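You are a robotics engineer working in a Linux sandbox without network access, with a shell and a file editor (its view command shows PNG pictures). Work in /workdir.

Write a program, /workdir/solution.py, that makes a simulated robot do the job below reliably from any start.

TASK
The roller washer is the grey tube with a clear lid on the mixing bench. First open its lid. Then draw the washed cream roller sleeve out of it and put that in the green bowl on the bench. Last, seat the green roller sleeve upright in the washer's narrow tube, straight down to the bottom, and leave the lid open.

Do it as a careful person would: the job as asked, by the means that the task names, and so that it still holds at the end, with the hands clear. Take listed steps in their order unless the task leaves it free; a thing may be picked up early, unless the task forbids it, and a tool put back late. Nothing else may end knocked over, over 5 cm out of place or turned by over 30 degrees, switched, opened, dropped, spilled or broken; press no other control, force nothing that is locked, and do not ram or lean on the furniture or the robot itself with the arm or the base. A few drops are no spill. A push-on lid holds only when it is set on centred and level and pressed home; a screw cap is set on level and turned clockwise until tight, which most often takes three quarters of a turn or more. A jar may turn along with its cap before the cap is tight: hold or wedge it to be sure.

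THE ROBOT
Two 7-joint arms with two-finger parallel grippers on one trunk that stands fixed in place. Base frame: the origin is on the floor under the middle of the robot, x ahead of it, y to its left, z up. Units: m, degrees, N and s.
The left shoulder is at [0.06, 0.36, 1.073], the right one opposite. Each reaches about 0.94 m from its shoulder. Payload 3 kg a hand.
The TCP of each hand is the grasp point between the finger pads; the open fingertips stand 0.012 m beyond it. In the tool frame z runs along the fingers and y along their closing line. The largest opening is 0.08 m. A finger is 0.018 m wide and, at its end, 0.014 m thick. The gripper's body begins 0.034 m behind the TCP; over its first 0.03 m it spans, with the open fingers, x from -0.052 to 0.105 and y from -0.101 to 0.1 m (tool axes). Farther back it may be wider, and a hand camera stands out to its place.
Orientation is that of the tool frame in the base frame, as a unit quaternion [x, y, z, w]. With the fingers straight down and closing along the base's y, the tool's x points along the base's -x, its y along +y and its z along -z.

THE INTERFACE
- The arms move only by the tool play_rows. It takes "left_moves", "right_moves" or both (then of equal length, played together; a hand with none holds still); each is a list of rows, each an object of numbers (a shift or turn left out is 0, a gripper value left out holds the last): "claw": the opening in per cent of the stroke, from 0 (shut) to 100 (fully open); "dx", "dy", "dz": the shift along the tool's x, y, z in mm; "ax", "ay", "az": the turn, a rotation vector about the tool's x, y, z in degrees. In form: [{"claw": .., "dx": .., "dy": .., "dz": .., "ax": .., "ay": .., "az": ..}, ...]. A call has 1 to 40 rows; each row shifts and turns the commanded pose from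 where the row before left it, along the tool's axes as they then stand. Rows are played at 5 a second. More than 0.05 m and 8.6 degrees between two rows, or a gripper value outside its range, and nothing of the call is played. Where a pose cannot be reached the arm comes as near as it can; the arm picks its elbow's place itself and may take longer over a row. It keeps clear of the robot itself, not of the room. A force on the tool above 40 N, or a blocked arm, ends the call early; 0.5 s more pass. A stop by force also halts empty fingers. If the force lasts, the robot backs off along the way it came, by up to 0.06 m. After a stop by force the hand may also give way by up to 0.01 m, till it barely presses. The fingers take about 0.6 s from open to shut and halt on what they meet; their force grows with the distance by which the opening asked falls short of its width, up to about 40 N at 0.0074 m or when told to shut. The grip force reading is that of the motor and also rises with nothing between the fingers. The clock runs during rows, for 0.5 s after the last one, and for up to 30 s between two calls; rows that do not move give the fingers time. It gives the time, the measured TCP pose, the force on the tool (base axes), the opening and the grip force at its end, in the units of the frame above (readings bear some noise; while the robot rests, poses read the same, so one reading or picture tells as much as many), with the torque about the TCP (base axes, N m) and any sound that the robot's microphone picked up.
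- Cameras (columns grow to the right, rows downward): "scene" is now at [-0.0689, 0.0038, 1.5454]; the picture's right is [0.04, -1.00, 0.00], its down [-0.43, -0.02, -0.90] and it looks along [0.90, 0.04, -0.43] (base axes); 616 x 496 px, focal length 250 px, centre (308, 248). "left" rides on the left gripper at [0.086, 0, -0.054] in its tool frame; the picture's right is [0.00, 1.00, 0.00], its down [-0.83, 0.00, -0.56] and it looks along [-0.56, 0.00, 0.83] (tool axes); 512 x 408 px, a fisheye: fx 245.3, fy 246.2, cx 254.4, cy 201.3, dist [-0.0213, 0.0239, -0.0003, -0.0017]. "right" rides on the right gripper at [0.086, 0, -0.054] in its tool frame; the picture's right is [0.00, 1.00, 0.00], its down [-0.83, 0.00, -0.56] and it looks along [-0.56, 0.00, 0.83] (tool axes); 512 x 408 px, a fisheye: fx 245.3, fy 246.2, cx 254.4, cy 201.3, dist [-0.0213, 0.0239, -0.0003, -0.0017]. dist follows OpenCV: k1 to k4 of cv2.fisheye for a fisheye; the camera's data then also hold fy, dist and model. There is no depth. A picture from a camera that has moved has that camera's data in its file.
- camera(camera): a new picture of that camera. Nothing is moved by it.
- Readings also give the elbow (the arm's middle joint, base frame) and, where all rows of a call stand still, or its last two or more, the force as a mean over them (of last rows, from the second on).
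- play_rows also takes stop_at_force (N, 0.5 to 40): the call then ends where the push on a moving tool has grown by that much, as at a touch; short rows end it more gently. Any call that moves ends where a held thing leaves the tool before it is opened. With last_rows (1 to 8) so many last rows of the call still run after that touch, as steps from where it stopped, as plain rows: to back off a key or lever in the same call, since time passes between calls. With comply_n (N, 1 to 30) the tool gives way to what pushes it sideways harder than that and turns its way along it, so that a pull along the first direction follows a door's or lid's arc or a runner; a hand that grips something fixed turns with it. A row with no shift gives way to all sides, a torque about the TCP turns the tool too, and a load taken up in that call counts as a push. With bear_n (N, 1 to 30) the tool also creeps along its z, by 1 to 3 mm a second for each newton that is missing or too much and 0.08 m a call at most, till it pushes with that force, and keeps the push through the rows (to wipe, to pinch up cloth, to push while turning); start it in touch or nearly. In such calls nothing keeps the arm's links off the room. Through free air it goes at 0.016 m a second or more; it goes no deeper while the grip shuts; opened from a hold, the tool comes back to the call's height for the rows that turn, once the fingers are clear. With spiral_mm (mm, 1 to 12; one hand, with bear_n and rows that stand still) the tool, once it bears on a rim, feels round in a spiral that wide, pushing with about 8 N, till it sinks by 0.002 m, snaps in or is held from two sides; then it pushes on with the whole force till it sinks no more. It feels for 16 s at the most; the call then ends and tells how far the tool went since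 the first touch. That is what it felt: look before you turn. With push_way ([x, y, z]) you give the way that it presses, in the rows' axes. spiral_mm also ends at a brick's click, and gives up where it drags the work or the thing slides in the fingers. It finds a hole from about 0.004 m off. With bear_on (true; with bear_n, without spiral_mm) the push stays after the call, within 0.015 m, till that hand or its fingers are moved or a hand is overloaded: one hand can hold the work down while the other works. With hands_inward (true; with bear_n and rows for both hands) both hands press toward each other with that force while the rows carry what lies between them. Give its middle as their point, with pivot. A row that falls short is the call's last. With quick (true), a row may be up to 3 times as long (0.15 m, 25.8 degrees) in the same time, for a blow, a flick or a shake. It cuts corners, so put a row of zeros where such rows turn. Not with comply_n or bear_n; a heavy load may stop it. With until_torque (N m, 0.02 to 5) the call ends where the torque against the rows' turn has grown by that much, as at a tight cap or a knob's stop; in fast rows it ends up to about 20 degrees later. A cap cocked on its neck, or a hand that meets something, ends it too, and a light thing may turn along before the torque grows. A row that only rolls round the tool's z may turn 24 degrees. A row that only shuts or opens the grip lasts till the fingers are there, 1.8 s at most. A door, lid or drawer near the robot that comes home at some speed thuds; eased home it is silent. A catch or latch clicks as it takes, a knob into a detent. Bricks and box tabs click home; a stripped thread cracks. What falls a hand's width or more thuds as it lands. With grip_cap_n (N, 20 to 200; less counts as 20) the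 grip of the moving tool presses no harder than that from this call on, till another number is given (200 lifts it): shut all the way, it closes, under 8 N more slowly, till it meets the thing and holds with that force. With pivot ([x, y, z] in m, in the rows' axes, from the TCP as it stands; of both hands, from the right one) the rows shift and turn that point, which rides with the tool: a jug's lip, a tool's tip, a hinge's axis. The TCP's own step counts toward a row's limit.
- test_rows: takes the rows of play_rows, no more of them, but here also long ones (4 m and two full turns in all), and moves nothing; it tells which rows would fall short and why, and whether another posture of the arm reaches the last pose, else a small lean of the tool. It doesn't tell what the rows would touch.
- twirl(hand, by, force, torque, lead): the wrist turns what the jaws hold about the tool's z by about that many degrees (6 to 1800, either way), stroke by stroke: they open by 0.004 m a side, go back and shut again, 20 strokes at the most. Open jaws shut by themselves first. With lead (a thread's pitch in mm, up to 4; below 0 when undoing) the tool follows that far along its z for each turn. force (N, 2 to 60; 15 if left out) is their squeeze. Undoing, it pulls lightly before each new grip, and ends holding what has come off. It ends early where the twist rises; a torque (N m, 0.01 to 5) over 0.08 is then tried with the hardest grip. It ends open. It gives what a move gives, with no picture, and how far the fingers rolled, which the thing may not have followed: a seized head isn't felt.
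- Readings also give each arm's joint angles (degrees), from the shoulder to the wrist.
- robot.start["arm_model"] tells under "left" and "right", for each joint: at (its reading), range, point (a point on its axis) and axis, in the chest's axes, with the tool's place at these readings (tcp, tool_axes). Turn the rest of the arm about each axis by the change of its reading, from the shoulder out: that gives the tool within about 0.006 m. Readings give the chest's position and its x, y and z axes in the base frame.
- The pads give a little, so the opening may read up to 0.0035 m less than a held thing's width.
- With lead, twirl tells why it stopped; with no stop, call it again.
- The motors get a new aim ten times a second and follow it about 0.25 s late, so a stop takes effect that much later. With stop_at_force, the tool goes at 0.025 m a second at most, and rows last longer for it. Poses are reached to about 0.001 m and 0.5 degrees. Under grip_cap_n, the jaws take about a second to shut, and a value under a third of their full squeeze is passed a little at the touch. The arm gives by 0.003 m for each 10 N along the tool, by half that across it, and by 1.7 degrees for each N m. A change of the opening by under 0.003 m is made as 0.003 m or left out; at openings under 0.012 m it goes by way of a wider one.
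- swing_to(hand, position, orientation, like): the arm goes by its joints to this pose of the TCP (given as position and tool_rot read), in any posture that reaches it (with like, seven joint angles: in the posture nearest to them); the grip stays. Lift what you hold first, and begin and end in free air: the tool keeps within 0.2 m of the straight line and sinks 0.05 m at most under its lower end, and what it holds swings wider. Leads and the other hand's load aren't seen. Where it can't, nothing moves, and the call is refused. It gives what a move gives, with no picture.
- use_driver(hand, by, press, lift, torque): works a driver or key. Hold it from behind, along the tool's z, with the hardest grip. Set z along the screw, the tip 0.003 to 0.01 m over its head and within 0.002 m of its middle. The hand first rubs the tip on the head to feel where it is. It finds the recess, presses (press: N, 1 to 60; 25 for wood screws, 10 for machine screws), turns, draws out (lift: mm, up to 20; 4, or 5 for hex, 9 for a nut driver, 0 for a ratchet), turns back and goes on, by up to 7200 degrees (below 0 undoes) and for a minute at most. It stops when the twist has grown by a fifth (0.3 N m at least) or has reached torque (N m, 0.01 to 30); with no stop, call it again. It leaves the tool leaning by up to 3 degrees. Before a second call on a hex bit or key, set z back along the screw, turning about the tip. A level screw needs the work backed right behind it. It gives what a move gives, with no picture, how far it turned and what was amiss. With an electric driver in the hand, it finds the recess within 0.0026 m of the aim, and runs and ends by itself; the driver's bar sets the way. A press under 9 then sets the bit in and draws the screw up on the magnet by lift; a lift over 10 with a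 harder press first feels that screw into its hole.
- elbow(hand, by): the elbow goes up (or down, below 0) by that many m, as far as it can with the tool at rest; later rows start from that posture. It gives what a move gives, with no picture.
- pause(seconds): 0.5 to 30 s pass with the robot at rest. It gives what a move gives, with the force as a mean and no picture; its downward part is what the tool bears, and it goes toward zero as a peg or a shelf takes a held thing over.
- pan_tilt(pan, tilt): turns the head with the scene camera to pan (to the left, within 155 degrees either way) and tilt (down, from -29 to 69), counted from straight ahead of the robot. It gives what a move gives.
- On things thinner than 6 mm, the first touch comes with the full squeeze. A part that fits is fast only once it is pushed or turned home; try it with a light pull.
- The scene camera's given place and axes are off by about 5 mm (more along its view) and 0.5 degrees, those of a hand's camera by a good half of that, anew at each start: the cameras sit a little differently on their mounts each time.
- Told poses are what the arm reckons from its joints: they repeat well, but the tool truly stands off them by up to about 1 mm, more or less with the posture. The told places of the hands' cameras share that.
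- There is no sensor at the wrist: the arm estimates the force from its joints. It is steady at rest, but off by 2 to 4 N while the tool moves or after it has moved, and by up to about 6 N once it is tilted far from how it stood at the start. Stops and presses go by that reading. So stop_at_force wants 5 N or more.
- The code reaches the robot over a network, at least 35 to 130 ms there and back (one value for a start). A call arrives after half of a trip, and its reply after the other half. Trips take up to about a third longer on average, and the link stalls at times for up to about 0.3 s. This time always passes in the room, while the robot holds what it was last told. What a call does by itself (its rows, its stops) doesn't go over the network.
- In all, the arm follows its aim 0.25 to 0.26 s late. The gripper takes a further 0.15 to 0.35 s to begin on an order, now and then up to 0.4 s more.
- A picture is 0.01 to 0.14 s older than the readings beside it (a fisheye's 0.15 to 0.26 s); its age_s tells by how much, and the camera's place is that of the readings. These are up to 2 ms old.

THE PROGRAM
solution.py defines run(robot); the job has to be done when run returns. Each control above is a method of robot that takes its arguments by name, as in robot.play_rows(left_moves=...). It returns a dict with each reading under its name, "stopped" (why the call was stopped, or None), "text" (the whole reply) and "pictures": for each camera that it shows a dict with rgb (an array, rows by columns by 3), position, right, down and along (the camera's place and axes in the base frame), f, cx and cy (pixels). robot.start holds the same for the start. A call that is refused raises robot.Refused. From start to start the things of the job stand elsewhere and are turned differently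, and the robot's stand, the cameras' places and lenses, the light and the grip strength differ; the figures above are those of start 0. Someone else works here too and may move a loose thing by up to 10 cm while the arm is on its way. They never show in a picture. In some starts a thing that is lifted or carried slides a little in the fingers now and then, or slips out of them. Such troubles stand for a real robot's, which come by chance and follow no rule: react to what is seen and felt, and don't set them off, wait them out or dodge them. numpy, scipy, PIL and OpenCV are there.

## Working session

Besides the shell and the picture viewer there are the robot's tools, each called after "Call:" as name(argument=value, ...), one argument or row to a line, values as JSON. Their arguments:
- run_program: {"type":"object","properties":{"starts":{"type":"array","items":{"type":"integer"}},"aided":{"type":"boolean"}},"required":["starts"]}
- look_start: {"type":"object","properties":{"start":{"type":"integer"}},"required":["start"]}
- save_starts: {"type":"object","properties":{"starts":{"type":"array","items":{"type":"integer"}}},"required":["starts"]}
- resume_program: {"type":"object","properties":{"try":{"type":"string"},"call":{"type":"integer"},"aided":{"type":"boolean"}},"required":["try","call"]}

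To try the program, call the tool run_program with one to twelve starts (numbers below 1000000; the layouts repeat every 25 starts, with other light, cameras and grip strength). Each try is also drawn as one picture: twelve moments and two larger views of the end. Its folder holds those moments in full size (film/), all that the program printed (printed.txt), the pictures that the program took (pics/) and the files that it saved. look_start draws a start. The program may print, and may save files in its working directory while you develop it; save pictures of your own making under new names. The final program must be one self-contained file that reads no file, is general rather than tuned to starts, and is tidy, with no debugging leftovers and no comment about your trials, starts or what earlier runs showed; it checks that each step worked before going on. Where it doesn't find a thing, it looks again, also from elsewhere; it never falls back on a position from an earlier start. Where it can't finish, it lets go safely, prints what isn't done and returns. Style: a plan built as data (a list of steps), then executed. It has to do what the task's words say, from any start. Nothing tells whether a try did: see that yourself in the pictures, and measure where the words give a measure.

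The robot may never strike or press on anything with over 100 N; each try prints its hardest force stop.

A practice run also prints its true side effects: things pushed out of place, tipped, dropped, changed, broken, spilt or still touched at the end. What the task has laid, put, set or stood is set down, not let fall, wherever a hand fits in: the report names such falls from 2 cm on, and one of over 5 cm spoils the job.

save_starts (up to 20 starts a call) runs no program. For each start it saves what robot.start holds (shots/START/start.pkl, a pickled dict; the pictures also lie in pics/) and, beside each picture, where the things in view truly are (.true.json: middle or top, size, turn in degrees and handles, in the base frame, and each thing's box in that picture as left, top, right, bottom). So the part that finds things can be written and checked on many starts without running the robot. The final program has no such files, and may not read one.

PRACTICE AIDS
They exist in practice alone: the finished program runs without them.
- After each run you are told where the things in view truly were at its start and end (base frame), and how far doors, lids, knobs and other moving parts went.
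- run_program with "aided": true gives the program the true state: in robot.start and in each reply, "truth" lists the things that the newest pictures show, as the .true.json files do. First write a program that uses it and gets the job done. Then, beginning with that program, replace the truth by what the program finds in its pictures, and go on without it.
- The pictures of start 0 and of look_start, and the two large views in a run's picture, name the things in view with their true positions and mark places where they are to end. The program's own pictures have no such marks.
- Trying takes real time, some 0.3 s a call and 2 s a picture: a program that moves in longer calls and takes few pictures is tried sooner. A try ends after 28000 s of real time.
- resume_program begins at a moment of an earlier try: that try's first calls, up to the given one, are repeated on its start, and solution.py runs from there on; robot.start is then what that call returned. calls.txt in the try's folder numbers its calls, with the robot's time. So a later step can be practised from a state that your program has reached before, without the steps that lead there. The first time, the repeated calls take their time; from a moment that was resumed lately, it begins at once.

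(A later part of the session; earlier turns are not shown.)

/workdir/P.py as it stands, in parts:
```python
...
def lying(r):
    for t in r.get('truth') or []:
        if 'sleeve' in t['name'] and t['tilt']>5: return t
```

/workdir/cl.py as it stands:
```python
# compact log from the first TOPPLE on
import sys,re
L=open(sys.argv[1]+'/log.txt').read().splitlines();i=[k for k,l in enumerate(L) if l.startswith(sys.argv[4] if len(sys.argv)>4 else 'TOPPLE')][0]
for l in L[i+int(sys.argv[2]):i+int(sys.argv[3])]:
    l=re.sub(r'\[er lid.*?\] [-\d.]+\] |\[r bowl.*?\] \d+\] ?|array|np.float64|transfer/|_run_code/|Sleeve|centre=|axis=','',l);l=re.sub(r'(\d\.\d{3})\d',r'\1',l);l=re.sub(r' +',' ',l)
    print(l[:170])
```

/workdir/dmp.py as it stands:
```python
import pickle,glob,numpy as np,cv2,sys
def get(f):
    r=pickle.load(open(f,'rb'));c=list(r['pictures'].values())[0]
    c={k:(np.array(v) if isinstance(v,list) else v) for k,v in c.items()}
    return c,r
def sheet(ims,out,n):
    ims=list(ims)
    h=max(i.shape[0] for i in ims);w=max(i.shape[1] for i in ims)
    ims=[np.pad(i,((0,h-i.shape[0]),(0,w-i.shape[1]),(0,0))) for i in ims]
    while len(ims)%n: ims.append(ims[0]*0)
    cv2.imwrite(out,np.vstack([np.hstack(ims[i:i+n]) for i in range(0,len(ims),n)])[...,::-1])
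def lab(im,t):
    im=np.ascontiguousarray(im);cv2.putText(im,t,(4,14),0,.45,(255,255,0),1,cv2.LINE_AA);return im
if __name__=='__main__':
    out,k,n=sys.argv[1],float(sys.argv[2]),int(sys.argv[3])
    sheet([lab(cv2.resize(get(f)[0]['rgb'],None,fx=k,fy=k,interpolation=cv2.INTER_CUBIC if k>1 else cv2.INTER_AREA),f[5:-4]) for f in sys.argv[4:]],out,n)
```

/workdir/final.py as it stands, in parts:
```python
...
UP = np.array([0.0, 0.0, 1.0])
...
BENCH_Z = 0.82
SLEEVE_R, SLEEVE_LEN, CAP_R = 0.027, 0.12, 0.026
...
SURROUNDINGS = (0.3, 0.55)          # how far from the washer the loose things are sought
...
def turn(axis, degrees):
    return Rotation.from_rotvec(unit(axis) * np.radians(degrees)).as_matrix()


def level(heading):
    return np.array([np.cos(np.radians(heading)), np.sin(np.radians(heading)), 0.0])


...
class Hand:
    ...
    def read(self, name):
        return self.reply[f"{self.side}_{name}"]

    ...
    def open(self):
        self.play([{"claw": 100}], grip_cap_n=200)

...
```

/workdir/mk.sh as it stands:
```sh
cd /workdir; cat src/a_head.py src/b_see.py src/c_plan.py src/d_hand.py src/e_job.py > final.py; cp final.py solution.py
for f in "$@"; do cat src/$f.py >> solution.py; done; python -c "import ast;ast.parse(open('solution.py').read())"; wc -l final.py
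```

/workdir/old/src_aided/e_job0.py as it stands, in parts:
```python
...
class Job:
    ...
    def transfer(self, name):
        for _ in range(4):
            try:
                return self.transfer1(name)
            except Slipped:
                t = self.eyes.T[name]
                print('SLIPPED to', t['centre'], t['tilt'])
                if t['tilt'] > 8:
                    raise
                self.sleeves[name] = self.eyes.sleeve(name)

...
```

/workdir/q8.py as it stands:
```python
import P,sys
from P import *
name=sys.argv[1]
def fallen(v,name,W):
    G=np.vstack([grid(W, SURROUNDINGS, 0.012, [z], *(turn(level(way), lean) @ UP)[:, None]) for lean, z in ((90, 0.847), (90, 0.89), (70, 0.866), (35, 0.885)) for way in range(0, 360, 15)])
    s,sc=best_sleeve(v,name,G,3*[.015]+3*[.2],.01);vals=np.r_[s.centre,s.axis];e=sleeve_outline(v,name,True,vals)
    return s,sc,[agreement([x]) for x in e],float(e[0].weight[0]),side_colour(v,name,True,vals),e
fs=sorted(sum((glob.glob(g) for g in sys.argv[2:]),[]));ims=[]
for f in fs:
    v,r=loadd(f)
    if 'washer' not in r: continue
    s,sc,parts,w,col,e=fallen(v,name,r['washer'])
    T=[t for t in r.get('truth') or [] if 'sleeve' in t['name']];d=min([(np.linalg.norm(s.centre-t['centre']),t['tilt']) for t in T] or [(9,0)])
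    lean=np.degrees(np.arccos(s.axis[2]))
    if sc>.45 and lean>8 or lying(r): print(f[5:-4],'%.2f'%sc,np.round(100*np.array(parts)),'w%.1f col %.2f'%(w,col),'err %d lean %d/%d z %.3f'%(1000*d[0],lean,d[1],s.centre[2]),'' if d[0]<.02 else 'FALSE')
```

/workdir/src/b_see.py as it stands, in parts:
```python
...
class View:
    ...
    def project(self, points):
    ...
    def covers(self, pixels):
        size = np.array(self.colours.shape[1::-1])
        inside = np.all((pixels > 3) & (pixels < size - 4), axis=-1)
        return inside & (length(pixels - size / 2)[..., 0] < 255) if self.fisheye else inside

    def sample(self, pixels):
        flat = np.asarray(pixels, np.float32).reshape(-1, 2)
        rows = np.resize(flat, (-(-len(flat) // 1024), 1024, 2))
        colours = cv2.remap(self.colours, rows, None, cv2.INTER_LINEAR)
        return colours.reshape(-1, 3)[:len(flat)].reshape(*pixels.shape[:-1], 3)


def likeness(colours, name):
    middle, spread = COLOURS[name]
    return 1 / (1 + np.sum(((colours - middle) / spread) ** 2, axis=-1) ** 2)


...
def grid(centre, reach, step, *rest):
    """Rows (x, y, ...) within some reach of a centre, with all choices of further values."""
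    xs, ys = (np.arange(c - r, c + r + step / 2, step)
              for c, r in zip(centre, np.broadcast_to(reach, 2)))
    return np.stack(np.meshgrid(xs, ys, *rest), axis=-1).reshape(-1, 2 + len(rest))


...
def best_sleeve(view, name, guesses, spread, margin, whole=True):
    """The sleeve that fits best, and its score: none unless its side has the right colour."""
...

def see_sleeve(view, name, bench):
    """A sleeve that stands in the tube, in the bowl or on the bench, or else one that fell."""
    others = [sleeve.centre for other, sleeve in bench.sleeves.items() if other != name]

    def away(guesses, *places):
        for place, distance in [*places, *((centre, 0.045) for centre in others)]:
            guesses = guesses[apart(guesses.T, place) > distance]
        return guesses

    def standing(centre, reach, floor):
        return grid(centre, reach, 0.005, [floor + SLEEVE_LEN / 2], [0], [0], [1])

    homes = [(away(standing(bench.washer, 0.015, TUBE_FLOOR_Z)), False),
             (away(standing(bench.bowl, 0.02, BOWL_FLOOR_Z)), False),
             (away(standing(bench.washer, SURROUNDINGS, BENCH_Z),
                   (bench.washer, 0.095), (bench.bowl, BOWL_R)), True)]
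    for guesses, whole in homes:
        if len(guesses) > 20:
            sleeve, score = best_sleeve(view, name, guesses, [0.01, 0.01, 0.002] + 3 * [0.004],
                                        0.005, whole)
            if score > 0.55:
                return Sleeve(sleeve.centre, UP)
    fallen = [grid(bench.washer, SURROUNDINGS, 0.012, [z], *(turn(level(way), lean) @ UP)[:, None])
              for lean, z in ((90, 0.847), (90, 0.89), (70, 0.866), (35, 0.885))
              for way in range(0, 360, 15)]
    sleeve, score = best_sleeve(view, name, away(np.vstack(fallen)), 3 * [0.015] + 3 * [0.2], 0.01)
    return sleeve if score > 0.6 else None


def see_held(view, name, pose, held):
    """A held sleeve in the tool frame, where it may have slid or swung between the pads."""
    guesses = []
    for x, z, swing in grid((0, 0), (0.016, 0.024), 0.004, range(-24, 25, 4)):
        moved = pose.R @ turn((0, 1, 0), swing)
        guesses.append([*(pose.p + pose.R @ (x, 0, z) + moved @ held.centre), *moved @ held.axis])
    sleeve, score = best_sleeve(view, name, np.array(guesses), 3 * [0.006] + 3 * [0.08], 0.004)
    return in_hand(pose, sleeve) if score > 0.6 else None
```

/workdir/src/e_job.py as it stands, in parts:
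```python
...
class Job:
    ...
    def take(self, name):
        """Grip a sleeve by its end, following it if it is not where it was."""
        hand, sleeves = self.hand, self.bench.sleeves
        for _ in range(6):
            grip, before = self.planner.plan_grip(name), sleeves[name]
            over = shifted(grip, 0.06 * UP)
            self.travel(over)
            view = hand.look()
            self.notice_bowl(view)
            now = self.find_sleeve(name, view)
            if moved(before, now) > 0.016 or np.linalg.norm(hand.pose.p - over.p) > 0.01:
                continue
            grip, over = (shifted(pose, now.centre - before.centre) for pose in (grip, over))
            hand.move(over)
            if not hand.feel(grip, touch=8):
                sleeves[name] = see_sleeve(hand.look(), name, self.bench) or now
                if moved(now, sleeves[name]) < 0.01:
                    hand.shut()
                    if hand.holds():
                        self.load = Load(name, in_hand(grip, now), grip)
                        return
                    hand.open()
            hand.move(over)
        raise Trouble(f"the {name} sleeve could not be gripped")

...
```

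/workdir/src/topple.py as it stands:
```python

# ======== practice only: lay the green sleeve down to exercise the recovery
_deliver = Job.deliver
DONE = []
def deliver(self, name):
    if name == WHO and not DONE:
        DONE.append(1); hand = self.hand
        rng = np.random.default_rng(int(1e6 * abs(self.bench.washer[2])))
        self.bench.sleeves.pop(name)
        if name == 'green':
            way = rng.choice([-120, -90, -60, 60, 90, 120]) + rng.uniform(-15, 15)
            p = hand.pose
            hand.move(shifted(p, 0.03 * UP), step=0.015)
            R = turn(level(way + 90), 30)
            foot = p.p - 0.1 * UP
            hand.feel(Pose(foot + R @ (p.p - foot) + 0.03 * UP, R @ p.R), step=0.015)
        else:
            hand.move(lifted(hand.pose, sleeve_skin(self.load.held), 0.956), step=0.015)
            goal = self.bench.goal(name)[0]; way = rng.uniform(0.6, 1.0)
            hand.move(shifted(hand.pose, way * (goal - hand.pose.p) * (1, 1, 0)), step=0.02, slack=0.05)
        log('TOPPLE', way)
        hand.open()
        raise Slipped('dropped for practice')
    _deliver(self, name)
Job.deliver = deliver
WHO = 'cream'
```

```bash
cd /workdir && python cl.py runs/014_start16 6 100 | grep -v "search.* 0.916\|search.* 0.88.*1\. *\])\|search ((\[[-0-9. ]*,[-0-9. ]*\])" | head -48; python cl.py runs/015_start13 6 40 | grep -v "search.* 0.916"| head -22; python dmp.py v/a.png 0.8 3 runs/015_start13/d{12,13,14,15,16,17}*
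```

```text
#67 let_go/rest 0 t 115.3 [0.669, 0.061, 1.048] F [1.0, -1.6, 0.2] w 0.08 0.1 J [46, 37, -4, 73, -37, 73, -133] 
#68 pic d17 transfer [sleeve [0.722, 0.15, 0.884] 0] [sleeve [0.674, 0.046, 0.883] 33]
 search (([ 0.821 , 0.001, 0.915, 0. , -0. , 1. ]), 0.13)
 search (([0.686, 0.070, 0.879, 0.000, 0.000, 1. ]), 0.28)
 search (([0.675, 0.044, 0.885, 0.201, 0.494, 0.841]), 0.79)
 see_sleeve (([0.675, 0.044, 0.885]), ([0.202, 0.496, 0.844]))
 plan_grip (([0.683, 0.064, 0.924]), ([ 0.065, 0.160, -0.984]), ([-0.372, -0.911, -0.173]))
 route 1.3
#69 take/travel/move 24 t 126.7 [0.683, 0.064, 0.984] F [0.5, -0.1, -0.1] w 0.08 0.1 J [39, 38, -8, 79, 13, 56, -41] 
#70 pic d18 take [sleeve [0.722, 0.15, 0.884] 0] [sleeve [0.674, 0.046, 0.883] 33]
 search (([ 0.815, 0.005, 0.915, -0.000, 0. , 1. ]), 0.23)
 search (([0.673, 0.042, 0.887, 0.188, 0.460, 0.860]), 0.86)
 see_sleeve (([0.673, 0.042, 0.887]), ([0.190, 0.463, 0.865]))
#71 take/move 1 t 132.2 [0.682, 0.061, 0.987] F [0.6, -0.1, -1.0] w 0.08 0.2 J [39, 37, -8, 80, 13, 56, -41] 
#72 take 7 stop=8 t 135.2 [0.681, 0.063, 0.927] F [0.0, -0.1, -1.0] w 0.08 0.0 J [40, 41, -9, 82, 15, 50, -43] 
#73 pic d19 take [sleeve [0.722, 0.15, 0.884] 0] [sleeve [0.674, 0.046, 0.883] 33]
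 search (([ 0.62 , 0.039, 0.882, 0.019, -0.573, 0.818]), 0.6)
 see_sleeve (([0.62 , 0.039, 0.882]), ([ 0.019, -0.573, 0.819 ]))
#74 take/move 3 t 139.5 [0.680, 0.062, 0.987] F [1.1, -0.6, -2.6] w 0.08 0.1 J [40, 37, -9, 81, 14, 55, -42] 
 plan_grip (([0.620, 0.014, 0.920]), ([-0.005, 0.173, -0.984]), ([ 0.033, -0.984, -0.173]))
 route 0.2
#75 take/travel/move 7 t 142.7 [0.620, 0.014, 0.981] F [1.5, -0.5, -0.9] w 0.08 0.0 J [36, 24, -4, 100, 13, 51, -68] 
#76 pic d20 take [sleeve [0.722, 0.15, 0.884] 0] [sleeve [0.674, 0.046, 0.883] 33]
 search (([0.672, 0.039 , 0.890, 0.163, 0.405, 0.884]), 0.56)
 see_sleeve None
 route 1.1
#77 find_sleeve/views/travel/move 21 t 151.5 [0.790, -0.009, 1.140] F [1.5, -2.2, -0.6] w 0.08 0.1 J [25, 29, 2, 82, -17, 30, -156] 
#78 pic d21 take/find_sleeve/views [sleeve [0.722, 0.15, 0.884] 0] [sleeve [0.674, 0.046, 0.883] 33]
 search (([0.672, 0.043, 0.879, 0.203, 0.501, 0.836]), 0.8)
 see_sleeve (([0.672, 0.043, 0.879]), ([0.204, 0.503 , 0.839]))
 plan_grip (([0.680, 0.064, 0.918]), ([ 0.065, 0.160, -0.984]), ([-0.370, -0.912, -0.173]))
 route 1.3
#79 take/travel/move 24 t 160.1 [0.680, 0.064, 0.978] F [1.0, -0.8, -1.2] w 0.08 0.0 J [40, 37, -9, 80, 14, 55, -41] 
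#80 pic d22 take [sleeve [0.722, 0.15, 0.884] 0] [sleeve [0.674, 0.046, 0.883] 33]
 search (([ 0.812, 0.000, 0.915, -0.000, 0. , 1. ]), 0.11)
 search (([0.673, 0.042, 0.887, 0.183 , 0.457, 0.863 ]), 0.84)
 see_sleeve (([0.673, 0.042, 0.887]), ([0.184, 0.460, 0.868]))
#81 take/move 1 t 165.7 [0.681, 0.063, 0.985] F [2.0, -0.9, -1.1] w 0.08 0.1 J [40, 37, -9, 79, 13, 56, -41] 
#82 take 6 stop=8 t 168.6 [0.681, 0.062, 0.926] F [1.5, -1.2, 0.1] w 0.08 0.1 J [40, 41, -9, 82, 15, 50, -44] 
#83 pic d23 take [sleeve [0.722, 0.15, 0.884] 0] [sleeve [0.674, 0.046, 0.883] 33]
 search (([ 0.645, -0.026, 0.876, -0.000, -0.001, 1. ]), 0.32)
 search (([ 0.619, 0.038, 0.881, 0.027, -0.576, 0.816 ]), 0.61)
 see_sleeve (([0.619, 0.038, 0.881]), ([ 0.027, -0.576, 0.816]))
#84 take/move 3 t 173.5 [0.681, 0.062, 0.986] F [1.7, -1.9, -1.3] w 0.08 0.1 J [40, 37, -9, 80, 14, 56, -42] 
 plan_grip (([0.621 , 0.013, 0.919]), ([-0.008, 0.173, -0.984]), ([ 0.047, -0.983, -0.173]))
 route 0.2
#85 take/travel/move 7 t 176.5 [0.621, 0.014, 0.979] F [0.9, -0.6, -0.9] w 0.08 0.0 J [36, 25, -4, 100, 13, 52, -69] 
#86 pic d24 take [sleeve [0.722, 0.15, 0.884] 0] [sleeve [0.674, 0.046, 0.883] 33]
#52 let_go/rest 0 t 77.8 [0.711, 0.278, 1.057] F [0.3, 0.9, -0.8] w 0.079 0.1 J [-4, 10, 11, 115, 3, 34, -193] 
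#53 pic d12 transfer [sleeve [0.721, 0.255, 0.961] 26] [sleeve [0.65, 0.013, 0.88] 0]
 search (([0.797, 0.154 , 0.915, 0. , 0. , 1. ]), 0.16)
 search (([0.704, 0.322, 0.884 , 0. , 0. , 1. ]), 0.04)
 search (([0.713, 0.228, 0.879, 0.000, 0. , 1. ]), 0.27)
 search (([ 0.709, 0.26 , 0.927, 0.165, -0.463, 0.864]), 0.44)
 see_sleeve None
 route 1.1
#54 find_sleeve/views/travel/move 7 t 84.9 [0.740, 0.140, 1.140] F [1.0, 1.5, -2.4] w 0.079 0.0 J [11, 12, 7, 108, -24, 23, -149] 
#55 pic d13 find_sleeve/views [sleeve [0.721, 0.255, 0.961] 26] [sleeve [0.65, 0.013, 0.88] 0]
 search (([ 0.664, 0.321, 0.884, -0. , 0. , 1. ]), 0.36)
 search (([0.722, 0.256, 0.880, 0.000, 0.000, 1. ]), 0.32)
 search (([ 1.062, 0.635, 0.845, 0.839, 0.535, -0.057]), 0.31)
 see_sleeve None
 route 0.2
#56 find_sleeve/views/travel/move 7 t 90.6 [0.620, 0.140, 1.139] F [0.9, 0.5, -1.2] w 0.079 0.0 J [10, -3, 12, 118, -5, 45, -165] 
#57 pic d14 find_sleeve/views [sleeve [0.721, 0.255, 0.961] 26] [sleeve [0.65, 0.013, 0.88] 0]
 search (([0.700, 0.318 , 0.884, 0. , 0. , 1. ]), 0.02)
 search (([ 0.744, 0.257, 0.880, -0.000, 0.000, 1. ]), 0.28)
 search (([ 0.723, 0.272, 0.918, 0.233, -0.399, 0.877]), 0.44)
 see_sleeve None
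 route 0.2
```

View /workdir/v/a.png

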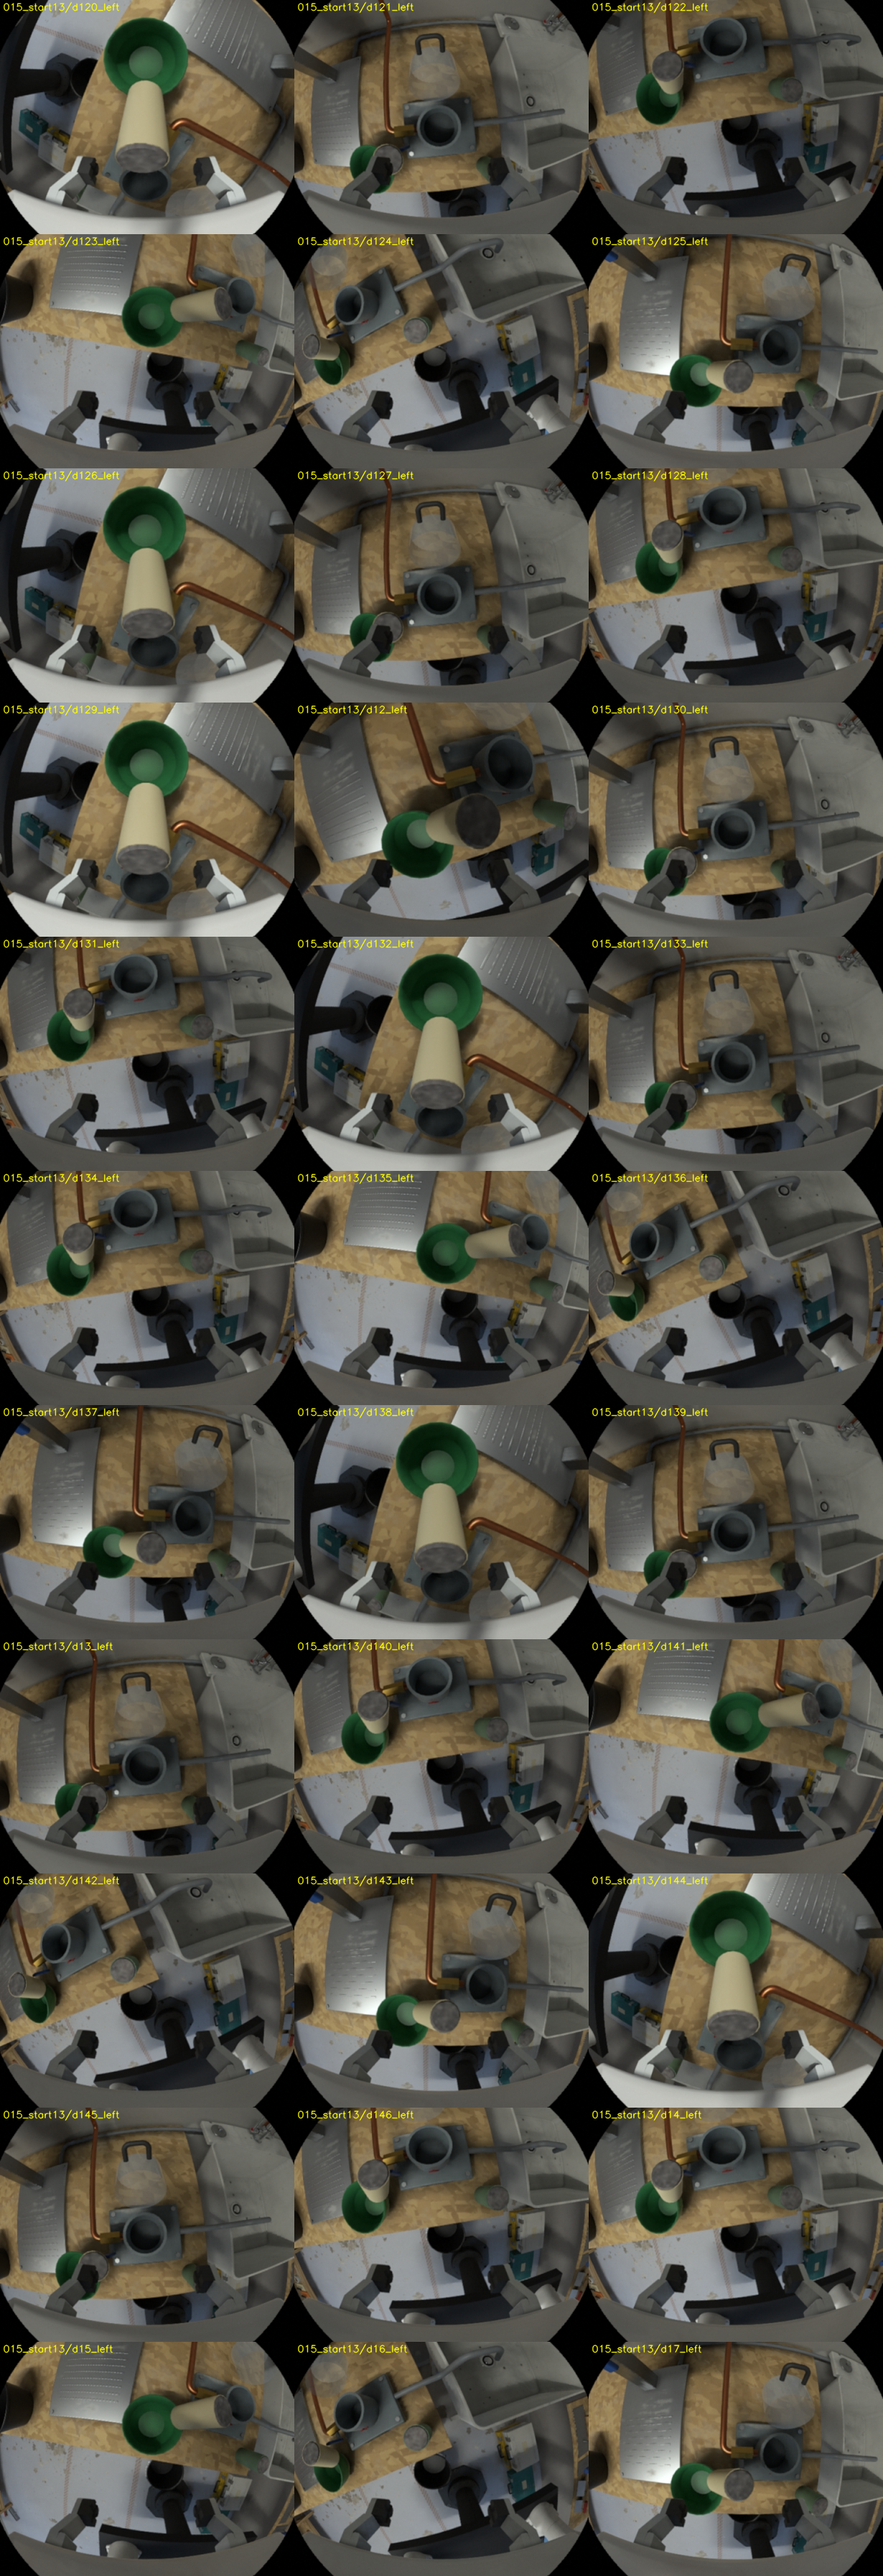

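```bash
cd /workdir && python - <<'E'
s=open('src/b_see.py').read()
a=s.index('    fallen = [grid(bench.washer');b=s.index('def see_held')
s=s[:a]+'''    guesses = fallen(view, name, away(grid(bench.washer, SURROUNDINGS, 0.012,
                                           np.arange(BENCH_Z + SLEEVE_R, 1.0, 0.02))))
    sleeve, score = best_sleeve(view, name, guesses, 3 * [0.015] + 3 * [0.2], 0.01)
    return sleeve if score > 0.63 else None


'''+s[b:]
s=s.replace('''def see_sleeve(''','''def fallen(view, name, centres):
    """Sleeves at every lean above the bench, about those centres that have the colour."""
    pixels = view.project(centres)
    colour = likeness(view.sample(pixels), name) * view.covers(pixels)
    centres = centres[np.argsort(-colour)[:2500]]
    axes = np.array([turn(level(way), lean) @ UP for lean in (90, 70, 50, 30, 12)
                     for way in range(0, 360, 15 if lean > 40 else 30)])
    guesses = np.hstack([np.repeat(centres, len(axes), axis=0), np.tile(axes, (len(centres), 1))])
    return guesses[guesses[:, 2] - guesses[:, 5] * SLEEVE_LEN / 2 > BENCH_Z]


def see_sleeve(''')
open('src/b_see.py','w').write(s)
s=open('q8.py').read()
a=s.index('    G=np.vstack');b=s.index('    s,sc=best')
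s=s[:a]+"    G=P.fallen(v,name,grid(W, SURROUNDINGS, 0.012,np.arange(BENCH_Z + SLEEVE_R, 1.0, 0.02)))\n"+s[b:]
s=s.replace("if sc>.45 and lean>8 or lying(r)","if sc>.55 and lean>8 or lying(r) and 'start0' not in f and '012' not in f")
open('q8.py','w').write(s)
E
export OMP_NUM_THREADS=1 OPENBLAS_NUM_THREADS=1; time (python q8.py green 'runs/014_start8/d2[0-4]_*' 'runs/014_start16/d1[7-9]_*' 'runs/014_start16/d2[0-1]_*' 'runs/014_start0/d[12]?_*' > /tmp/g.txt &  python q8.py cream 'runs/014_start0/d[12]?_*' 'runs/012*/d1[2-7]_*' 'runs/013_start56/d1[3-6]_*' 'runs/015_start13/d1[2-9]_*' 'runs/015_start13/d12[06]_*' > /tmp/c.txt; wait); cat /tmp/g.txt; echo; cat /tmp/c.txt
```

```text
014_start16/d17_right 0.81 [90. 80. 64. 68. 91.] w1.0 col 0.95 err 2 lean 32/33 z 0.884 
014_start16/d18_right 0.94 [81. 91. 90. 97. 96.] w0.0 col 0.99 err 3 lean 31/33 z 0.885 
014_start16/d19_right 0.97 [ 1. 98. 97. 95. 99.] w0.0 col 0.85 err 3 lean 31/33 z 0.885 
014_start16/d20_right 0.78 [ 3. 66. 64. 97. 89.] w0.0 col 0.75 err 6 lean 28/33 z 0.887 
014_start16/d21_right 0.79 [75. 82. 88. 80. 76.] w1.0 col 0.90 err 3 lean 32/33 z 0.880 
014_start8/d20_left 0.64 [ 8. 54. 33. 90. 81.] w0.0 col 0.54 err 2 lean 82/90 z 0.849 
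014_start8/d21_left 0.75 [ 5. 56. 66. 93. 87.] w0.0 col 0.77 err 8 lean 87/90 z 0.854 
014_start8/d22_left 0.66 [ 5. 49. 58. 96. 61.] w0.0 col 0.42 err 8 lean 89/90 z 0.854 
014_start8/d23_left 0.74 [42. 74. 87. 93. 71.] w0.4 col 0.62 err 4 lean 88/90 z 0.847 
014_start8/d24_left 0.85 [ 0. 96. 97. 63. 86.] w0.0 col 0.84 err 1 lean 86/90 z 0.846 

012_start0/d12_right 0.83 [71. 83. 95. 89. 95.] w1.0 col 0.95 err 1 lean 9/10 z 0.987 
013_start56/d13_right 0.82 [66. 98. 93. 94. 80.] w1.0 col 0.94 err 9000 lean 19/0 z 0.990 FALSE
014_start0/d13_right 0.83 [71. 84. 95. 89. 95.] w1.0 col 0.96 err 1 lean 9/10 z 0.986 
014_start0/d23_scene 0.62 [53. 22. 74. 87. 87.] w1.0 col 0.97 err 26 lean 36/0 z 0.883 FALSE
014_start0/d24_scene 0.61 [46. 31. 82. 88. 80.] w1.0 col 0.98 err 22 lean 38/0 z 0.905 FALSE
014_start0/d25_scene 0.69 [44. 47. 96. 99. 95.] w1.0 col 1.00 err 37 lean 42/0 z 0.883 FALSE
015_start13/d120_left 0.86 [69. 96. 94. 99. 89.] w0.8 col 1.00 err 1 lean 26/26 z 0.961 
015_start13/d126_left 0.85 [70. 89. 92. 94. 92.] w0.9 col 1.00 err 2 lean 26/26 z 0.963 
015_start13/d12_left 0.78 [85. 93. 82. 65. 59.] w1.0 col 0.94 err 1 lean 26/26 z 0.962 
015_start13/d13_left 0.26 [ 2. 50.  7. 25. 23.] w0.0 col 0.50 err 205 lean 88/26 z 0.912 FALSE
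015_start13/d14_left 0.46 [89. 40.  8. 18. 19.] w1.0 col 0.35 err 14 lean 11/26 z 0.955 
015_start13/d15_left 0.70 [73. 71. 95. 30. 79.] w0.9 col 0.75 err 2 lean 24/26 z 0.963 
015_start13/d16_left 0.58 [61. 75. 46. 43. 61.] w1.0 col 0.89 err 8 lean 25/26 z 0.954 
015_start13/d17_left 0.69 [81. 78. 72. 48. 51.] w1.0 col 0.76 err 2 lean 26/26 z 0.960 
015_start13/d18_left 0.86 [70. 88. 91. 99. 95.] w0.9 col 1.00 err 2 lean 26/26 z 0.963 
015_start13/d19_left 0.22 [ 0. 26. 24.  6. 32.] w0.0 col 0.65 err 191 lean 76/26 z 0.928 FALSE
real	1m21.538s
user	1m59.418s
sys	0m4.830s
```

```bash
cd /workdir && sed -i "s/^WHO = 'cream'/WHO = 'green'/; s/rng.choice(\[-120, -90, -60, 60, 90, 120\])/rng.choice([-90, 90] if self.load.taken_at.p[0] < 0.65 else [-110, -90, 90, 110])/" src/topple.py && sed -i "s/            hand.feel(Pose(foot + R/            if way < 0 and p.p[1] - self.bench.washer[1] < -0.03: R = R.T\n            hand.feel(Pose(foot + R/" src/topple.py && sed -i 's/        for _ in range(6):\n            grip, before/XX/' src/e_job.py && python - <<'E'
s=open('/workdir/src/e_job.py').read()
s=s.replace("        for _ in range(6):\n            grip, before","        for _ in range(4):\n            grip, before")
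open('/workdir/src/e_job.py','w').write(s)
E
sh mk.sh dev topple; rm -f runs/015_start13/d1??_* runs/014_start8/d[3-9]?_* runs/014_start8/d1??_*; df -h . | tail -1
```

```text
1072 final.py
/dev/vda        252G  3.0G   79G   4% /
```

Call:
run_program(
  starts=[8,6,7,10,16],
  aided=true,
)

```text
start 8: the program ran to its end; ended at 188 s after 95 calls; force stops 0; side effects: none; picture: runs/016_start8/film.png
truly, at the start (base frame, m): roller washer lid middle [0.773, 0.14, 0.977], turned to -0.0 degrees (shut 0.0, open 120.0); used roller sleeve middle [0.769, 0.146, 0.916], turned 97.0 degrees; plaster bowl middle [0.727, 0.33, 0.863], turned 168.0 degrees; used roller sleeve middle [0.672, 0.139, 0.88], turned -39.0 degrees; water doser stopcock middle [0.882, 0.38, 1.171], turned to -0.0 degrees (shut 0.0, open 90.0); roller washer water valve middle [0.743, 0.225, 0.917], turned to -0.0 degrees (shut 0.0, open 90.0); water doser amount dial middle [0.831, 0.615, 1.205], turned to 0.0 degrees (shut 0.0, open 180.0)
truly, at the end (base frame, m): roller washer lid middle [0.896, 0.14, 0.974], turned to 117.3 degrees (shut 0.0, open 120.0); used roller sleeve middle [0.728, 0.33, 0.884], turned 143.0 degrees; plaster bowl middle [0.727, 0.33, 0.863], turned 168.0 degrees; used roller sleeve middle [0.781, 0.132, 0.916], turned 20.0 degrees; roller washer tube top [0.78, 0.14, 0.856], turned -90.0 degrees; filling spatula middle [0.408, -0.762, 1.208], turned -92.0 degrees; filling spatula middle [0.494, -0.757, 1.208], turned -91.0 degrees; water doser start button middle [0.835, 0.445, 1.22], slid to -0.0 (shut 0.0, open 0.004)
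truly, parts that move: roller washer lid turns from 0 (shut) to 120 (open) degrees: -0 at the start, -0 to 117.3 on the way, 117.3 at the end; water doser stopcock turns from 0 (shut) to 90 (open) degrees: -0 at the start, -0 to -0 on the way, -0 at the end; roller washer water valve turns from 0 (shut) to 90 (open) degrees: -0 at the start, -0 to -0 on the way, -0 at the end; water doser amount dial turns from 0 (shut) to 180 (open) degrees: 0 at the start, 0 to 0 on the way, 0 at the end; water doser start button slides from 0 (shut) to 4 (open) mm: -0 at the start, -0 to -0 on the way, -0 at the end; roller washer flow wheel turns from 0 (shut) to 360 (open) degrees: 0 at the start, 0 to 0 on the way, 0 at the end
Trouble while trying to seat the green sleeve in the tube: dropped for practice.
Done: the cream sleeve is in the bowl, the green one in the tube, the lid open.

start 6: the program ran to its end; ended at 402 s after 191 calls; force stops 0; side effects: none; picture: runs/016_start6/film.png
truly, at the start (base frame, m): roller washer lid middle [0.774, -0.21, 0.977], turned to -0.0 degrees (shut 0.0, open 120.0); used roller sleeve middle [0.78, -0.21, 0.916], turned 90.0 degrees; plaster bowl middle [0.906, -0.001, 0.863], turned 9.0 degrees; used roller sleeve middle [0.652, -0.178, 0.88], turned 161.0 degrees; water doser amount dial middle [0.832, 0.265, 1.205], turned to 0.0 degrees (shut 0.0, open 180.0); water doser stopcock middle [0.882, 0.03, 1.171], turned to -0.0 degrees (shut 0.0, open 90.0)
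truly, at the end (base frame, m): roller washer lid middle [0.896, -0.21, 0.974], turned to 117.2 degrees (shut 0.0, open 120.0); used roller sleeve middle [0.909, 0.0, 0.884], turned 111.0 degrees; plaster bowl middle [0.906, -0.001, 0.863], turned 9.0 degrees; used roller sleeve middle [0.325, -0.147, 0.031], turned 113.0 degrees; roller washer tube top [0.78, -0.21, 0.856], turned -90.0 degrees; water doser amount dial middle [0.832, 0.265, 1.205], turned to 0.0 degrees (shut 0.0, open 180.0)
truly, parts that move: roller washer lid turns from 0 (shut) to 120 (open) degrees: -0 at the start, -0 to 117.2 on the way, 117.2 at the end; water doser amount dial turns from 0 (shut) to 180 (open) degrees: 0 at the start, 0 to 0 on the way, 0 at the end; water doser stopcock turns from 0 (shut) to 90 (open) degrees: -0 at the start, -0 to -0 on the way, -0 at the end; roller washer water valve turns from 0 (shut) to 90 (open) degrees: -0 at the start, -0 to -0 on the way, -0 at the end; roller washer flow wheel turns from 0 (shut) to 360 (open) degrees: 0 at the start, 0 to 0 on the way, 0 at the end
Trouble while trying to seat the green sleeve in the tube: dropped for practice.
Trouble while trying to seat the green sleeve in the tube: the green sleeve is nowhere to be seen.
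Trouble while trying to seat the green sleeve in the tube: the green sleeve is nowhere to be seen.
Trouble while trying to seat the green sleeve in the tube: the green sleeve is nowhere to be seen.
Trouble while trying to seat the green sleeve in the tube: the green sleeve is nowhere to be seen.
Trouble while trying to seat the green sleeve in the tube: the green sleeve is nowhere to be seen.
Not done: seat the green sleeve in the tube; leave the lid open, with the hands clear.

start 7: the program ran to its end; ended at 174 s after 100 calls; force stops 0; side effects: none; picture: runs/016_start7/film.png
truly, at the start (base frame, m): roller washer lid middle [0.774, -0.16, 0.977], turned to -0.0 degrees (shut 0.0, open 120.0); used roller sleeve middle [0.78, -0.16, 0.916], turned 90.0 degrees; plaster bowl middle [0.719, 0.03, 0.863], turned 90.0 degrees; used roller sleeve middle [0.636, -0.217, 0.88], turned -106.0 degrees; water doser stopcock middle [0.882, 0.08, 1.171], turned to -0.0 degrees (shut 0.0, open 90.0); water doser amount dial middle [0.832, 0.315, 1.205], turned to 0.0 degrees (shut 0.0, open 180.0)
truly, at the end (base frame, m): roller washer lid middle [0.898, -0.16, 0.971], turned to 119.5 degrees (shut 0.0, open 120.0); used roller sleeve middle [0.72, 0.029, 0.884], turned 102.0 degrees; plaster bowl middle [0.719, 0.03, 0.863], turned 90.0 degrees; used roller sleeve middle [0.778, -0.16, 0.916], turned -95.0 degrees; roller washer tube top [0.78, -0.16, 0.856], turned -90.0 degrees; water doser amount dial middle [0.832, 0.315, 1.205], turned to 0.0 degrees (shut 0.0, open 180.0)
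truly, parts that move: roller washer lid turns from 0 (shut) to 120 (open) degrees: -0 at the start, -0 to 119.5 on the way, 119.5 at the end; water doser stopcock turns from 0 (shut) to 90 (open) degrees: -0 at the start, -0 to -0 on the way, -0 at the end; water doser amount dial turns from 0 (shut) to 180 (open) degrees: 0 at the start, 0 to 0 on the way, 0 at the end; roller washer water valve turns from 0 (shut) to 90 (open) degrees: -0 at the start, -0 to -0 on the way, -0 at the end; roller washer flow wheel turns from 0 (shut) to 360 (open) degrees: 0 at the start, 0 to 0 on the way, 0 at the end; water doser start button slides from 0 (shut) to 4 (open) mm: -0 at the start, -0 to -0 on the way, -0 at the end
Trouble while trying to put the cream sleeve in the bowl: the fingers lost their hold.
Trouble while trying to seat the green sleeve in the tube: dropped for practice.
Done: the cream sleeve is in the bowl, the green one in the tube, the lid open.

start 10: the program ran to its end; ended at 172 s after 98 calls; force stops 5, the hardest at 45 N; side effects: washer valve was changed; picture: runs/016_start10/film.png
truly, at the start (base frame, m): roller washer lid middle [0.773, -0.16, 0.977], turned to -0.0 degrees (shut 0.0, open 120.0); used roller sleeve middle [0.78, -0.16, 0.916], turned 90.0 degrees; plaster bowl middle [0.893, 0.052, 0.863], turned 92.0 degrees; used roller sleeve middle [0.662, -0.024, 0.88], turned 69.0 degrees; water doser start button middle [0.836, 0.145, 1.22], slid to -0.0 (shut 0.0, open 0.004); water doser stopcock middle [0.882, 0.08, 1.171], turned to -0.0 degrees (shut 0.0, open 90.0); water doser amount dial middle [0.832, 0.315, 1.205], turned to 0.0 degrees (shut 0.0, open 180.0); roller washer water valve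 middle [0.743, -0.075, 0.917], turned to -0.0 degrees (shut 0.0, open 90.0)
truly, at the end (base frame, m): roller washer lid middle [0.897, -0.16, 0.973], turned to 117.8 degrees (shut 0.0, open 120.0); used roller sleeve middle [0.886, 0.053, 0.884], turned 107.0 degrees; plaster bowl middle [0.893, 0.052, 0.863], turned 92.0 degrees; used roller sleeve middle [0.729, 0.027, 0.847], turned 148.0 degrees; roller washer tube top [0.78, -0.16, 0.856], turned -90.0 degrees; water doser amount dial middle [0.832, 0.315, 1.205], turned to 0.0 degrees (shut 0.0, open 180.0)
truly, parts that move: roller washer lid turns from 0 (shut) to 120 (open) degrees: -0 at the start, -0 to 117.8 on the way, 117.8 at the end; water doser start button slides from 0 (shut) to 4 (open) mm: -0 at the start, -0 to -0 on the way, -0 at the end; water doser stopcock turns from 0 (shut) to 90 (open) degrees: -0 at the start, -0 to -0 on the way, -0 at the end; water doser amount dial turns from 0 (shut) to 180 (open) degrees: 0 at the start, 0 to 0 on the way, 0 at the end; roller washer water valve turns from 0 (shut) to 90 (open) degrees: -0 at the start, -0 to 9.3 on the way, 9.1 at the end; roller washer flow wheel turns from 0 (shut) to 360 (open) degrees: 0 at the start, 0 to 0 on the way, 0 at the end
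Trouble while trying to seat the green sleeve in the tube: dropped for practice.
Trouble while trying to seat the green sleeve in the tube: the right arm was stopped: stopped in row 1 (right hand): the force on the tool passed its limit at 45 N (the readings are from after the stop); the commanded pose is now the measured one.
Trouble while trying to seat the green sleeve in the tube: the right arm was stopped: stopped in row 1 (right hand): the force on the tool passed its limit at 45 N (the readings are from after the stop); the commanded pose is now the measured one.
Trouble while trying to seat the green sleeve in the tube: the right arm was stopped: stopped in row 6 (right hand): the force on the tool passed its limit at 40 N (the readings are from after the stop); the commanded pose is now the measured one.
Trouble while trying to seat the green sleeve in the tube: the right arm was stopped: stopped in row 1 (right hand): the force on the tool passed its limit at 44 N (the readings are from after the stop); the commanded pose is now the measured one.
Trouble while trying to seat the green sleeve in the tube: the right arm was stopped: stopped in row 1 (right hand): the force on the tool passed its limit at 43 N (the readings are from after the stop); the commanded pose is now the measured one.
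Not done: seat the green sleeve in the tube; leave the lid open, with the hands clear.

start 16: the program ran to its end; ended at 464 s after 201 calls; force stops 0; side effects: used sleeve was dropped, not set down; picture: runs/016_start16/film.png
truly, at the start (base frame, m): roller washer lid middle [0.824, -0.01, 0.977], turned to -0.0 degrees (shut 0.0, open 120.0); used roller sleeve middle [0.842, -0.005, 0.916], turned 109.0 degrees; plaster bowl middle [0.721, 0.15, 0.863], turned -84.0 degrees; used roller sleeve middle [0.66, 0.012, 0.88], turned -64.0 degrees; water doser start button middle [0.886, 0.295, 1.22], slid to -0.0 (shut 0.0, open 0.004)
truly, at the end (base frame, m): roller washer lid middle [0.946, -0.01, 0.975], turned to 116.2 degrees (shut 0.0, open 120.0); used roller sleeve middle [0.732, 0.149, 0.884], turned 89.0 degrees; plaster bowl middle [0.731, 0.152, 0.863], turned -86.0 degrees; used roller sleeve middle [0.525, -0.109, 0.027], turned -28.0 degrees; roller washer tube top [0.83, -0.01, 0.856], turned -90.0 degrees
truly, parts that move: roller washer lid turns from 0 (shut) to 120 (open) degrees: -0 at the start, -0 to 116.2 on the way, 116.2 at the end; water doser start button slides from 0 (shut) to 4 (open) mm: -0 at the start, -0 to -0 on the way, -0 at the end; roller washer water valve turns from 0 (shut) to 90 (open) degrees: -0 at the start, -0 to -0 on the way, -0 at the end; water doser stopcock turns from 0 (shut) to 90 (open) degrees: -0 at the start, -0 to -0 on the way, -0 at the end; roller washer flow wheel turns from 0 (shut) to 360 (open) degrees: 0 at the start, 0 to 0 on the way, 0 at the end; water doser amount dial turns from 0 (shut) to 180 (open) degrees: 0 at the start, 0 to 0 on the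 way, 0 at the end
Trouble while trying to seat the green sleeve in the tube: dropped for practice.
Trouble while trying to seat the green sleeve in the tube: the green sleeve is nowhere to be seen.
Trouble while trying to seat the green sleeve in the tube: the green sleeve is nowhere to be seen.
Trouble while trying to seat the green sleeve in the tube: the green sleeve is nowhere to be seen.
Trouble while trying to seat the green sleeve in the tube: the green sleeve is nowhere to be seen.
Trouble while trying to seat the green sleeve in the tube: the green sleeve is nowhere to be seen.
Not done: seat the green sleeve in the tube; leave the lid open, with the hands clear.
```

```bash
cd /workdir && python cl.py runs/016_start10 0 100 | grep -v "search.* 0.91[56]\|search.* 0.88.*1\. *\])\|search ((\[[-0-9. ]*,[-0-9. ]*\])\|Trouble" | cut -c1-150 | head -50
```

```text
TOPPLE 80.8633647843403
#61 deliver/open 1 t 102.1 [0.672, 0.025, 0.94] F [1.1, -0.1, 0.8] w 0.08 0.0 J [32, 39, 6, 83, -31, 62, -161] 
#62 let_go/rest 0 t 103.2 [0.672, 0.025, 0.94] F [1.1, 0.0, 0.7] w 0.08 0.0 J [32, 39, 6, 83, -31, 62, -161] 
#63 let_go/open 1 t 104.0 [0.672, 0.025, 0.94] F [1.1, -0.1, 0.7] w 0.08 0.1 J [32, 39, 6, 83, -31, 62, -161] 
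#64 let_go 6 t 105.8 [0.672, 0.026, 1.041] F [1.5, 1.8, -3.8] w 0.08 0.0 J [32, 34, 8, 77, -29, 72, -166] 
#65 let_go/rest 0 t 108.0 [0.672, 0.025, 1.041] F [1.5, 2.0, -3.6] w 0.08 0.0 J [32, 34, 8, 77, -29, 72, -166] 
#66 pic d17 transfer [sleeve [0.886, 0.053, 0.884] 0] [sleeve [0.729, 0.027, 0.847] 90]
 search (([0.732, 0.029 , 0.853, 0.519, 0.848, 0.067]), 0.76)
 see_sleeve (([0.732, 0.029 , 0.853]), ([0.521, 0.850, 0.067]))
 plan_grip (([ 0.709, -0.008, 0.853]), ([ 0.261, 0.426, -0.866 ]), ([-0.452, -0.738, -0.5 ]))
 route 30.2
#67 take/travel/move 30 t 117.7 [0.709, -0.006, 0.929] F [-4.5, 4.8, 22.7] w 0.08 0.0 J [26, 34, 3, 101, 32, 21, -58] 
#68 take/travel/move 1 t 118.7 [0.711, -0.006, 0.927] F [0.8, 2.7, 0.4] w 0.08 0.0 J [27, 34, 2, 101, 30, 21, -57] stopped in row 1 (right hand): the 
#69 let_go/rest 0 t 119.8 [0.710, -0.005, 0.928] F [0.4, 0.9, -1.1] w 0.08 0.1 J [26, 34, 3, 101, 32, 21, -58] 
#70 let_go/open 1 t 120.6 [0.710, -0.005, 0.928] F [0.3, 0.8, -1.0] w 0.08 0.0 J [26, 34, 3, 101, 32, 21, -58] 
#71 let_go 6 t 122.5 [0.710, -0.005, 1.031] F [-1.2, 1.2, -1.1] w 0.08 0.0 J [28, 25, 0, 99, 26, 31, -51] 
#72 let_go/rest 0 t 124.6 [0.711, -0.005, 1.031] F [-1.4, 0.9, -1.1] w 0.08 0.1 J [28, 25, 0, 99, 26, 31, -51] 
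 plan_grip (([ 0.709, -0.008, 0.853]), ([ 0.261, 0.426, -0.866 ]), ([-0.452, -0.738, -0.5 ]))
 route 28.6
#73 take/travel/move 6 t 127.7 [0.710, -0.006, 0.929] F [-3.7, 4.1, 22.6] w 0.08 0.0 J [26, 34, 3, 101, 32, 21, -58] 
#74 take/travel/move 1 t 128.7 [0.711, -0.005, 0.928] F [-0.2, 1.1, -0.3] w 0.08 0.0 J [27, 34, 2, 101, 31, 21, -58] stopped in row 1 (right hand): th
#75 let_go/rest 0 t 129.8 [0.710, -0.004, 0.928] F [0.0, 1.8, -0.3] w 0.08 0.0 J [26, 34, 3, 100, 32, 21, -58] 
#76 let_go/open 1 t 130.6 [0.710, -0.004, 0.928] F [0.1, 2.0, -0.3] w 0.08 0.1 J [26, 34, 3, 100, 32, 21, -58] 
#77 let_go 6 t 132.5 [0.711, -0.004, 1.031] F [-0.4, 1.2, -0.7] w 0.08 0.1 J [28, 25, 0, 99, 26, 32, -51] 
#78 let_go/rest 0 t 134.6 [0.711, -0.004, 1.031] F [-0.3, 1.2, -0.5] w 0.08 0.0 J [28, 25, 0, 99, 26, 32, -51] 
 plan_grip (([ 0.709, -0.008, 0.853]), ([ 0.261, 0.426, -0.866 ]), ([-0.452, -0.738, -0.5 ]))
 route 28.6
#79 take/travel/move 6 t 137.3 [0.709, -0.007, 0.931] F [-0.9, 0.3, 1.2] w 0.08 0.1 J [24, 33, 5, 101, 32, 23, -58] stopped in row 6 (right hand): the
#80 let_go/rest 0 t 138.5 [0.709, -0.007, 0.931] F [-1.5, -0.1, 0.2] w 0.08 0.1 J [24, 33, 5, 101, 32, 23, -58] 
#81 let_go/open 1 t 139.3 [0.709, -0.007, 0.931] F [-1.5, 0.0, 0.2] w 0.08 0.1 J [24, 33, 5, 101, 32, 23, -58] 
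#82 let_go 5 t 140.9 [0.708, -0.008, 1.030] F [-0.2, 2.4, -0.3] w 0.08 0.1 J [25, 25, 2, 99, 26, 33, -51] 
#83 let_go/rest 0 t 143.0 [0.708, -0.008, 1.030] F [0.0, 2.3, -0.1] w 0.08 0.0 J [25, 25, 2, 99, 26, 33, -51] 
 plan_grip (([ 0.709, -0.008, 0.853]), ([ 0.261, 0.426, -0.866 ]), ([-0.452, -0.738, -0.5 ]))
 route 28.6
#84 take/travel/move 6 t 145.9 [0.710, -0.006, 0.928] F [-0.7, 3.0, 21.0] w 0.08 0.0 J [24, 34, 5, 101, 29, 21, -57] 
#85 take/travel/move 1 t 146.9 [0.711, -0.006, 0.927] F [-7.5, 4.7, 9.1] w 0.08 0.0 J [25, 34, 4, 101, 28, 20, -56] stopped in row 1 (right hand): the
#86 let_go/rest 0 t 148.0 [0.711, -0.005, 0.929] F [1.4, 3.3, 1.5] w 0.08 0.1 J [24, 34, 6, 101, 29, 21, -57] 
#87 let_go/open 1 t 148.9 [0.711, -0.005, 0.928] F [1.6, 3.3, 1.6] w 0.08 0.0 J [24, 34, 6, 101, 29, 21, -57] 
#88 let_go 6 t 150.7 [0.711, -0.006, 1.031] F [0.3, 1.0, -2.3] w 0.08 0.1 J [25, 25, 3, 99, 24, 31, -50] 
#89 let_go/rest 0 t 152.8 [0.711, -0.006, 1.031] F [0.2, 1.0, -2.2] w 0.08 0.0 J [25, 25, 3, 99, 24, 31, -50] 
 plan_grip (([ 0.709, -0.008, 0.853]), ([ 0.261, 0.426, -0.866 ]), ([-0.452, -0.738, -0.5 ]))
 route 28.6
#90 take/travel/move 6 t 155.4 [0.710, -0.006, 0.928] F [-1.2, 3.6, 22.9] w 0.08 0.1 J [23, 34, 6, 101, 27, 21, -56] 
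#91 take/travel/move 1 t 156.4 [0.712, -0.006, 0.928] F [1.8, 2.5, 0.4] w 0.08 0.0 J [24, 34, 5, 101, 29, 21, -57] stopped in row 1 (right hand): the 
#92 let_go/rest 0 t 157.5 [0.711, -0.005, 0.928] F [1.7, 1.6, 1.0] w 0.08 0.2 J [24, 34, 6, 101, 30, 21, -57] 
#93 let_go/open 1 t 158.3 [0.711, -0.005, 0.928] F [1.7, 1.6, 1.0] w 0.08 0.1 J [24, 34, 6, 101, 30, 21, -57] 
#94 let_go 6 t 160.1 [0.711, -0.006, 1.031] F [1.4, 0.9, -3.3] w 0.08 0.2 J [25, 25, 3, 99, 24, 31, -50] 
#95 let_go/rest 0 t 162.3 [0.711, -0.006, 1.031] F [1.3, 0.9, -3.2] w 0.08 0.1 J [25, 25, 3, 99, 24, 31, -50] 
#96 park/move 1 t 163.1 [0.419, 0.420, 1.269] F [0.3, 0.0, 0.1] w 0.08 0.1 J [4, -34, -10, 122, -5, 92, -4] 
 route 1.3
```

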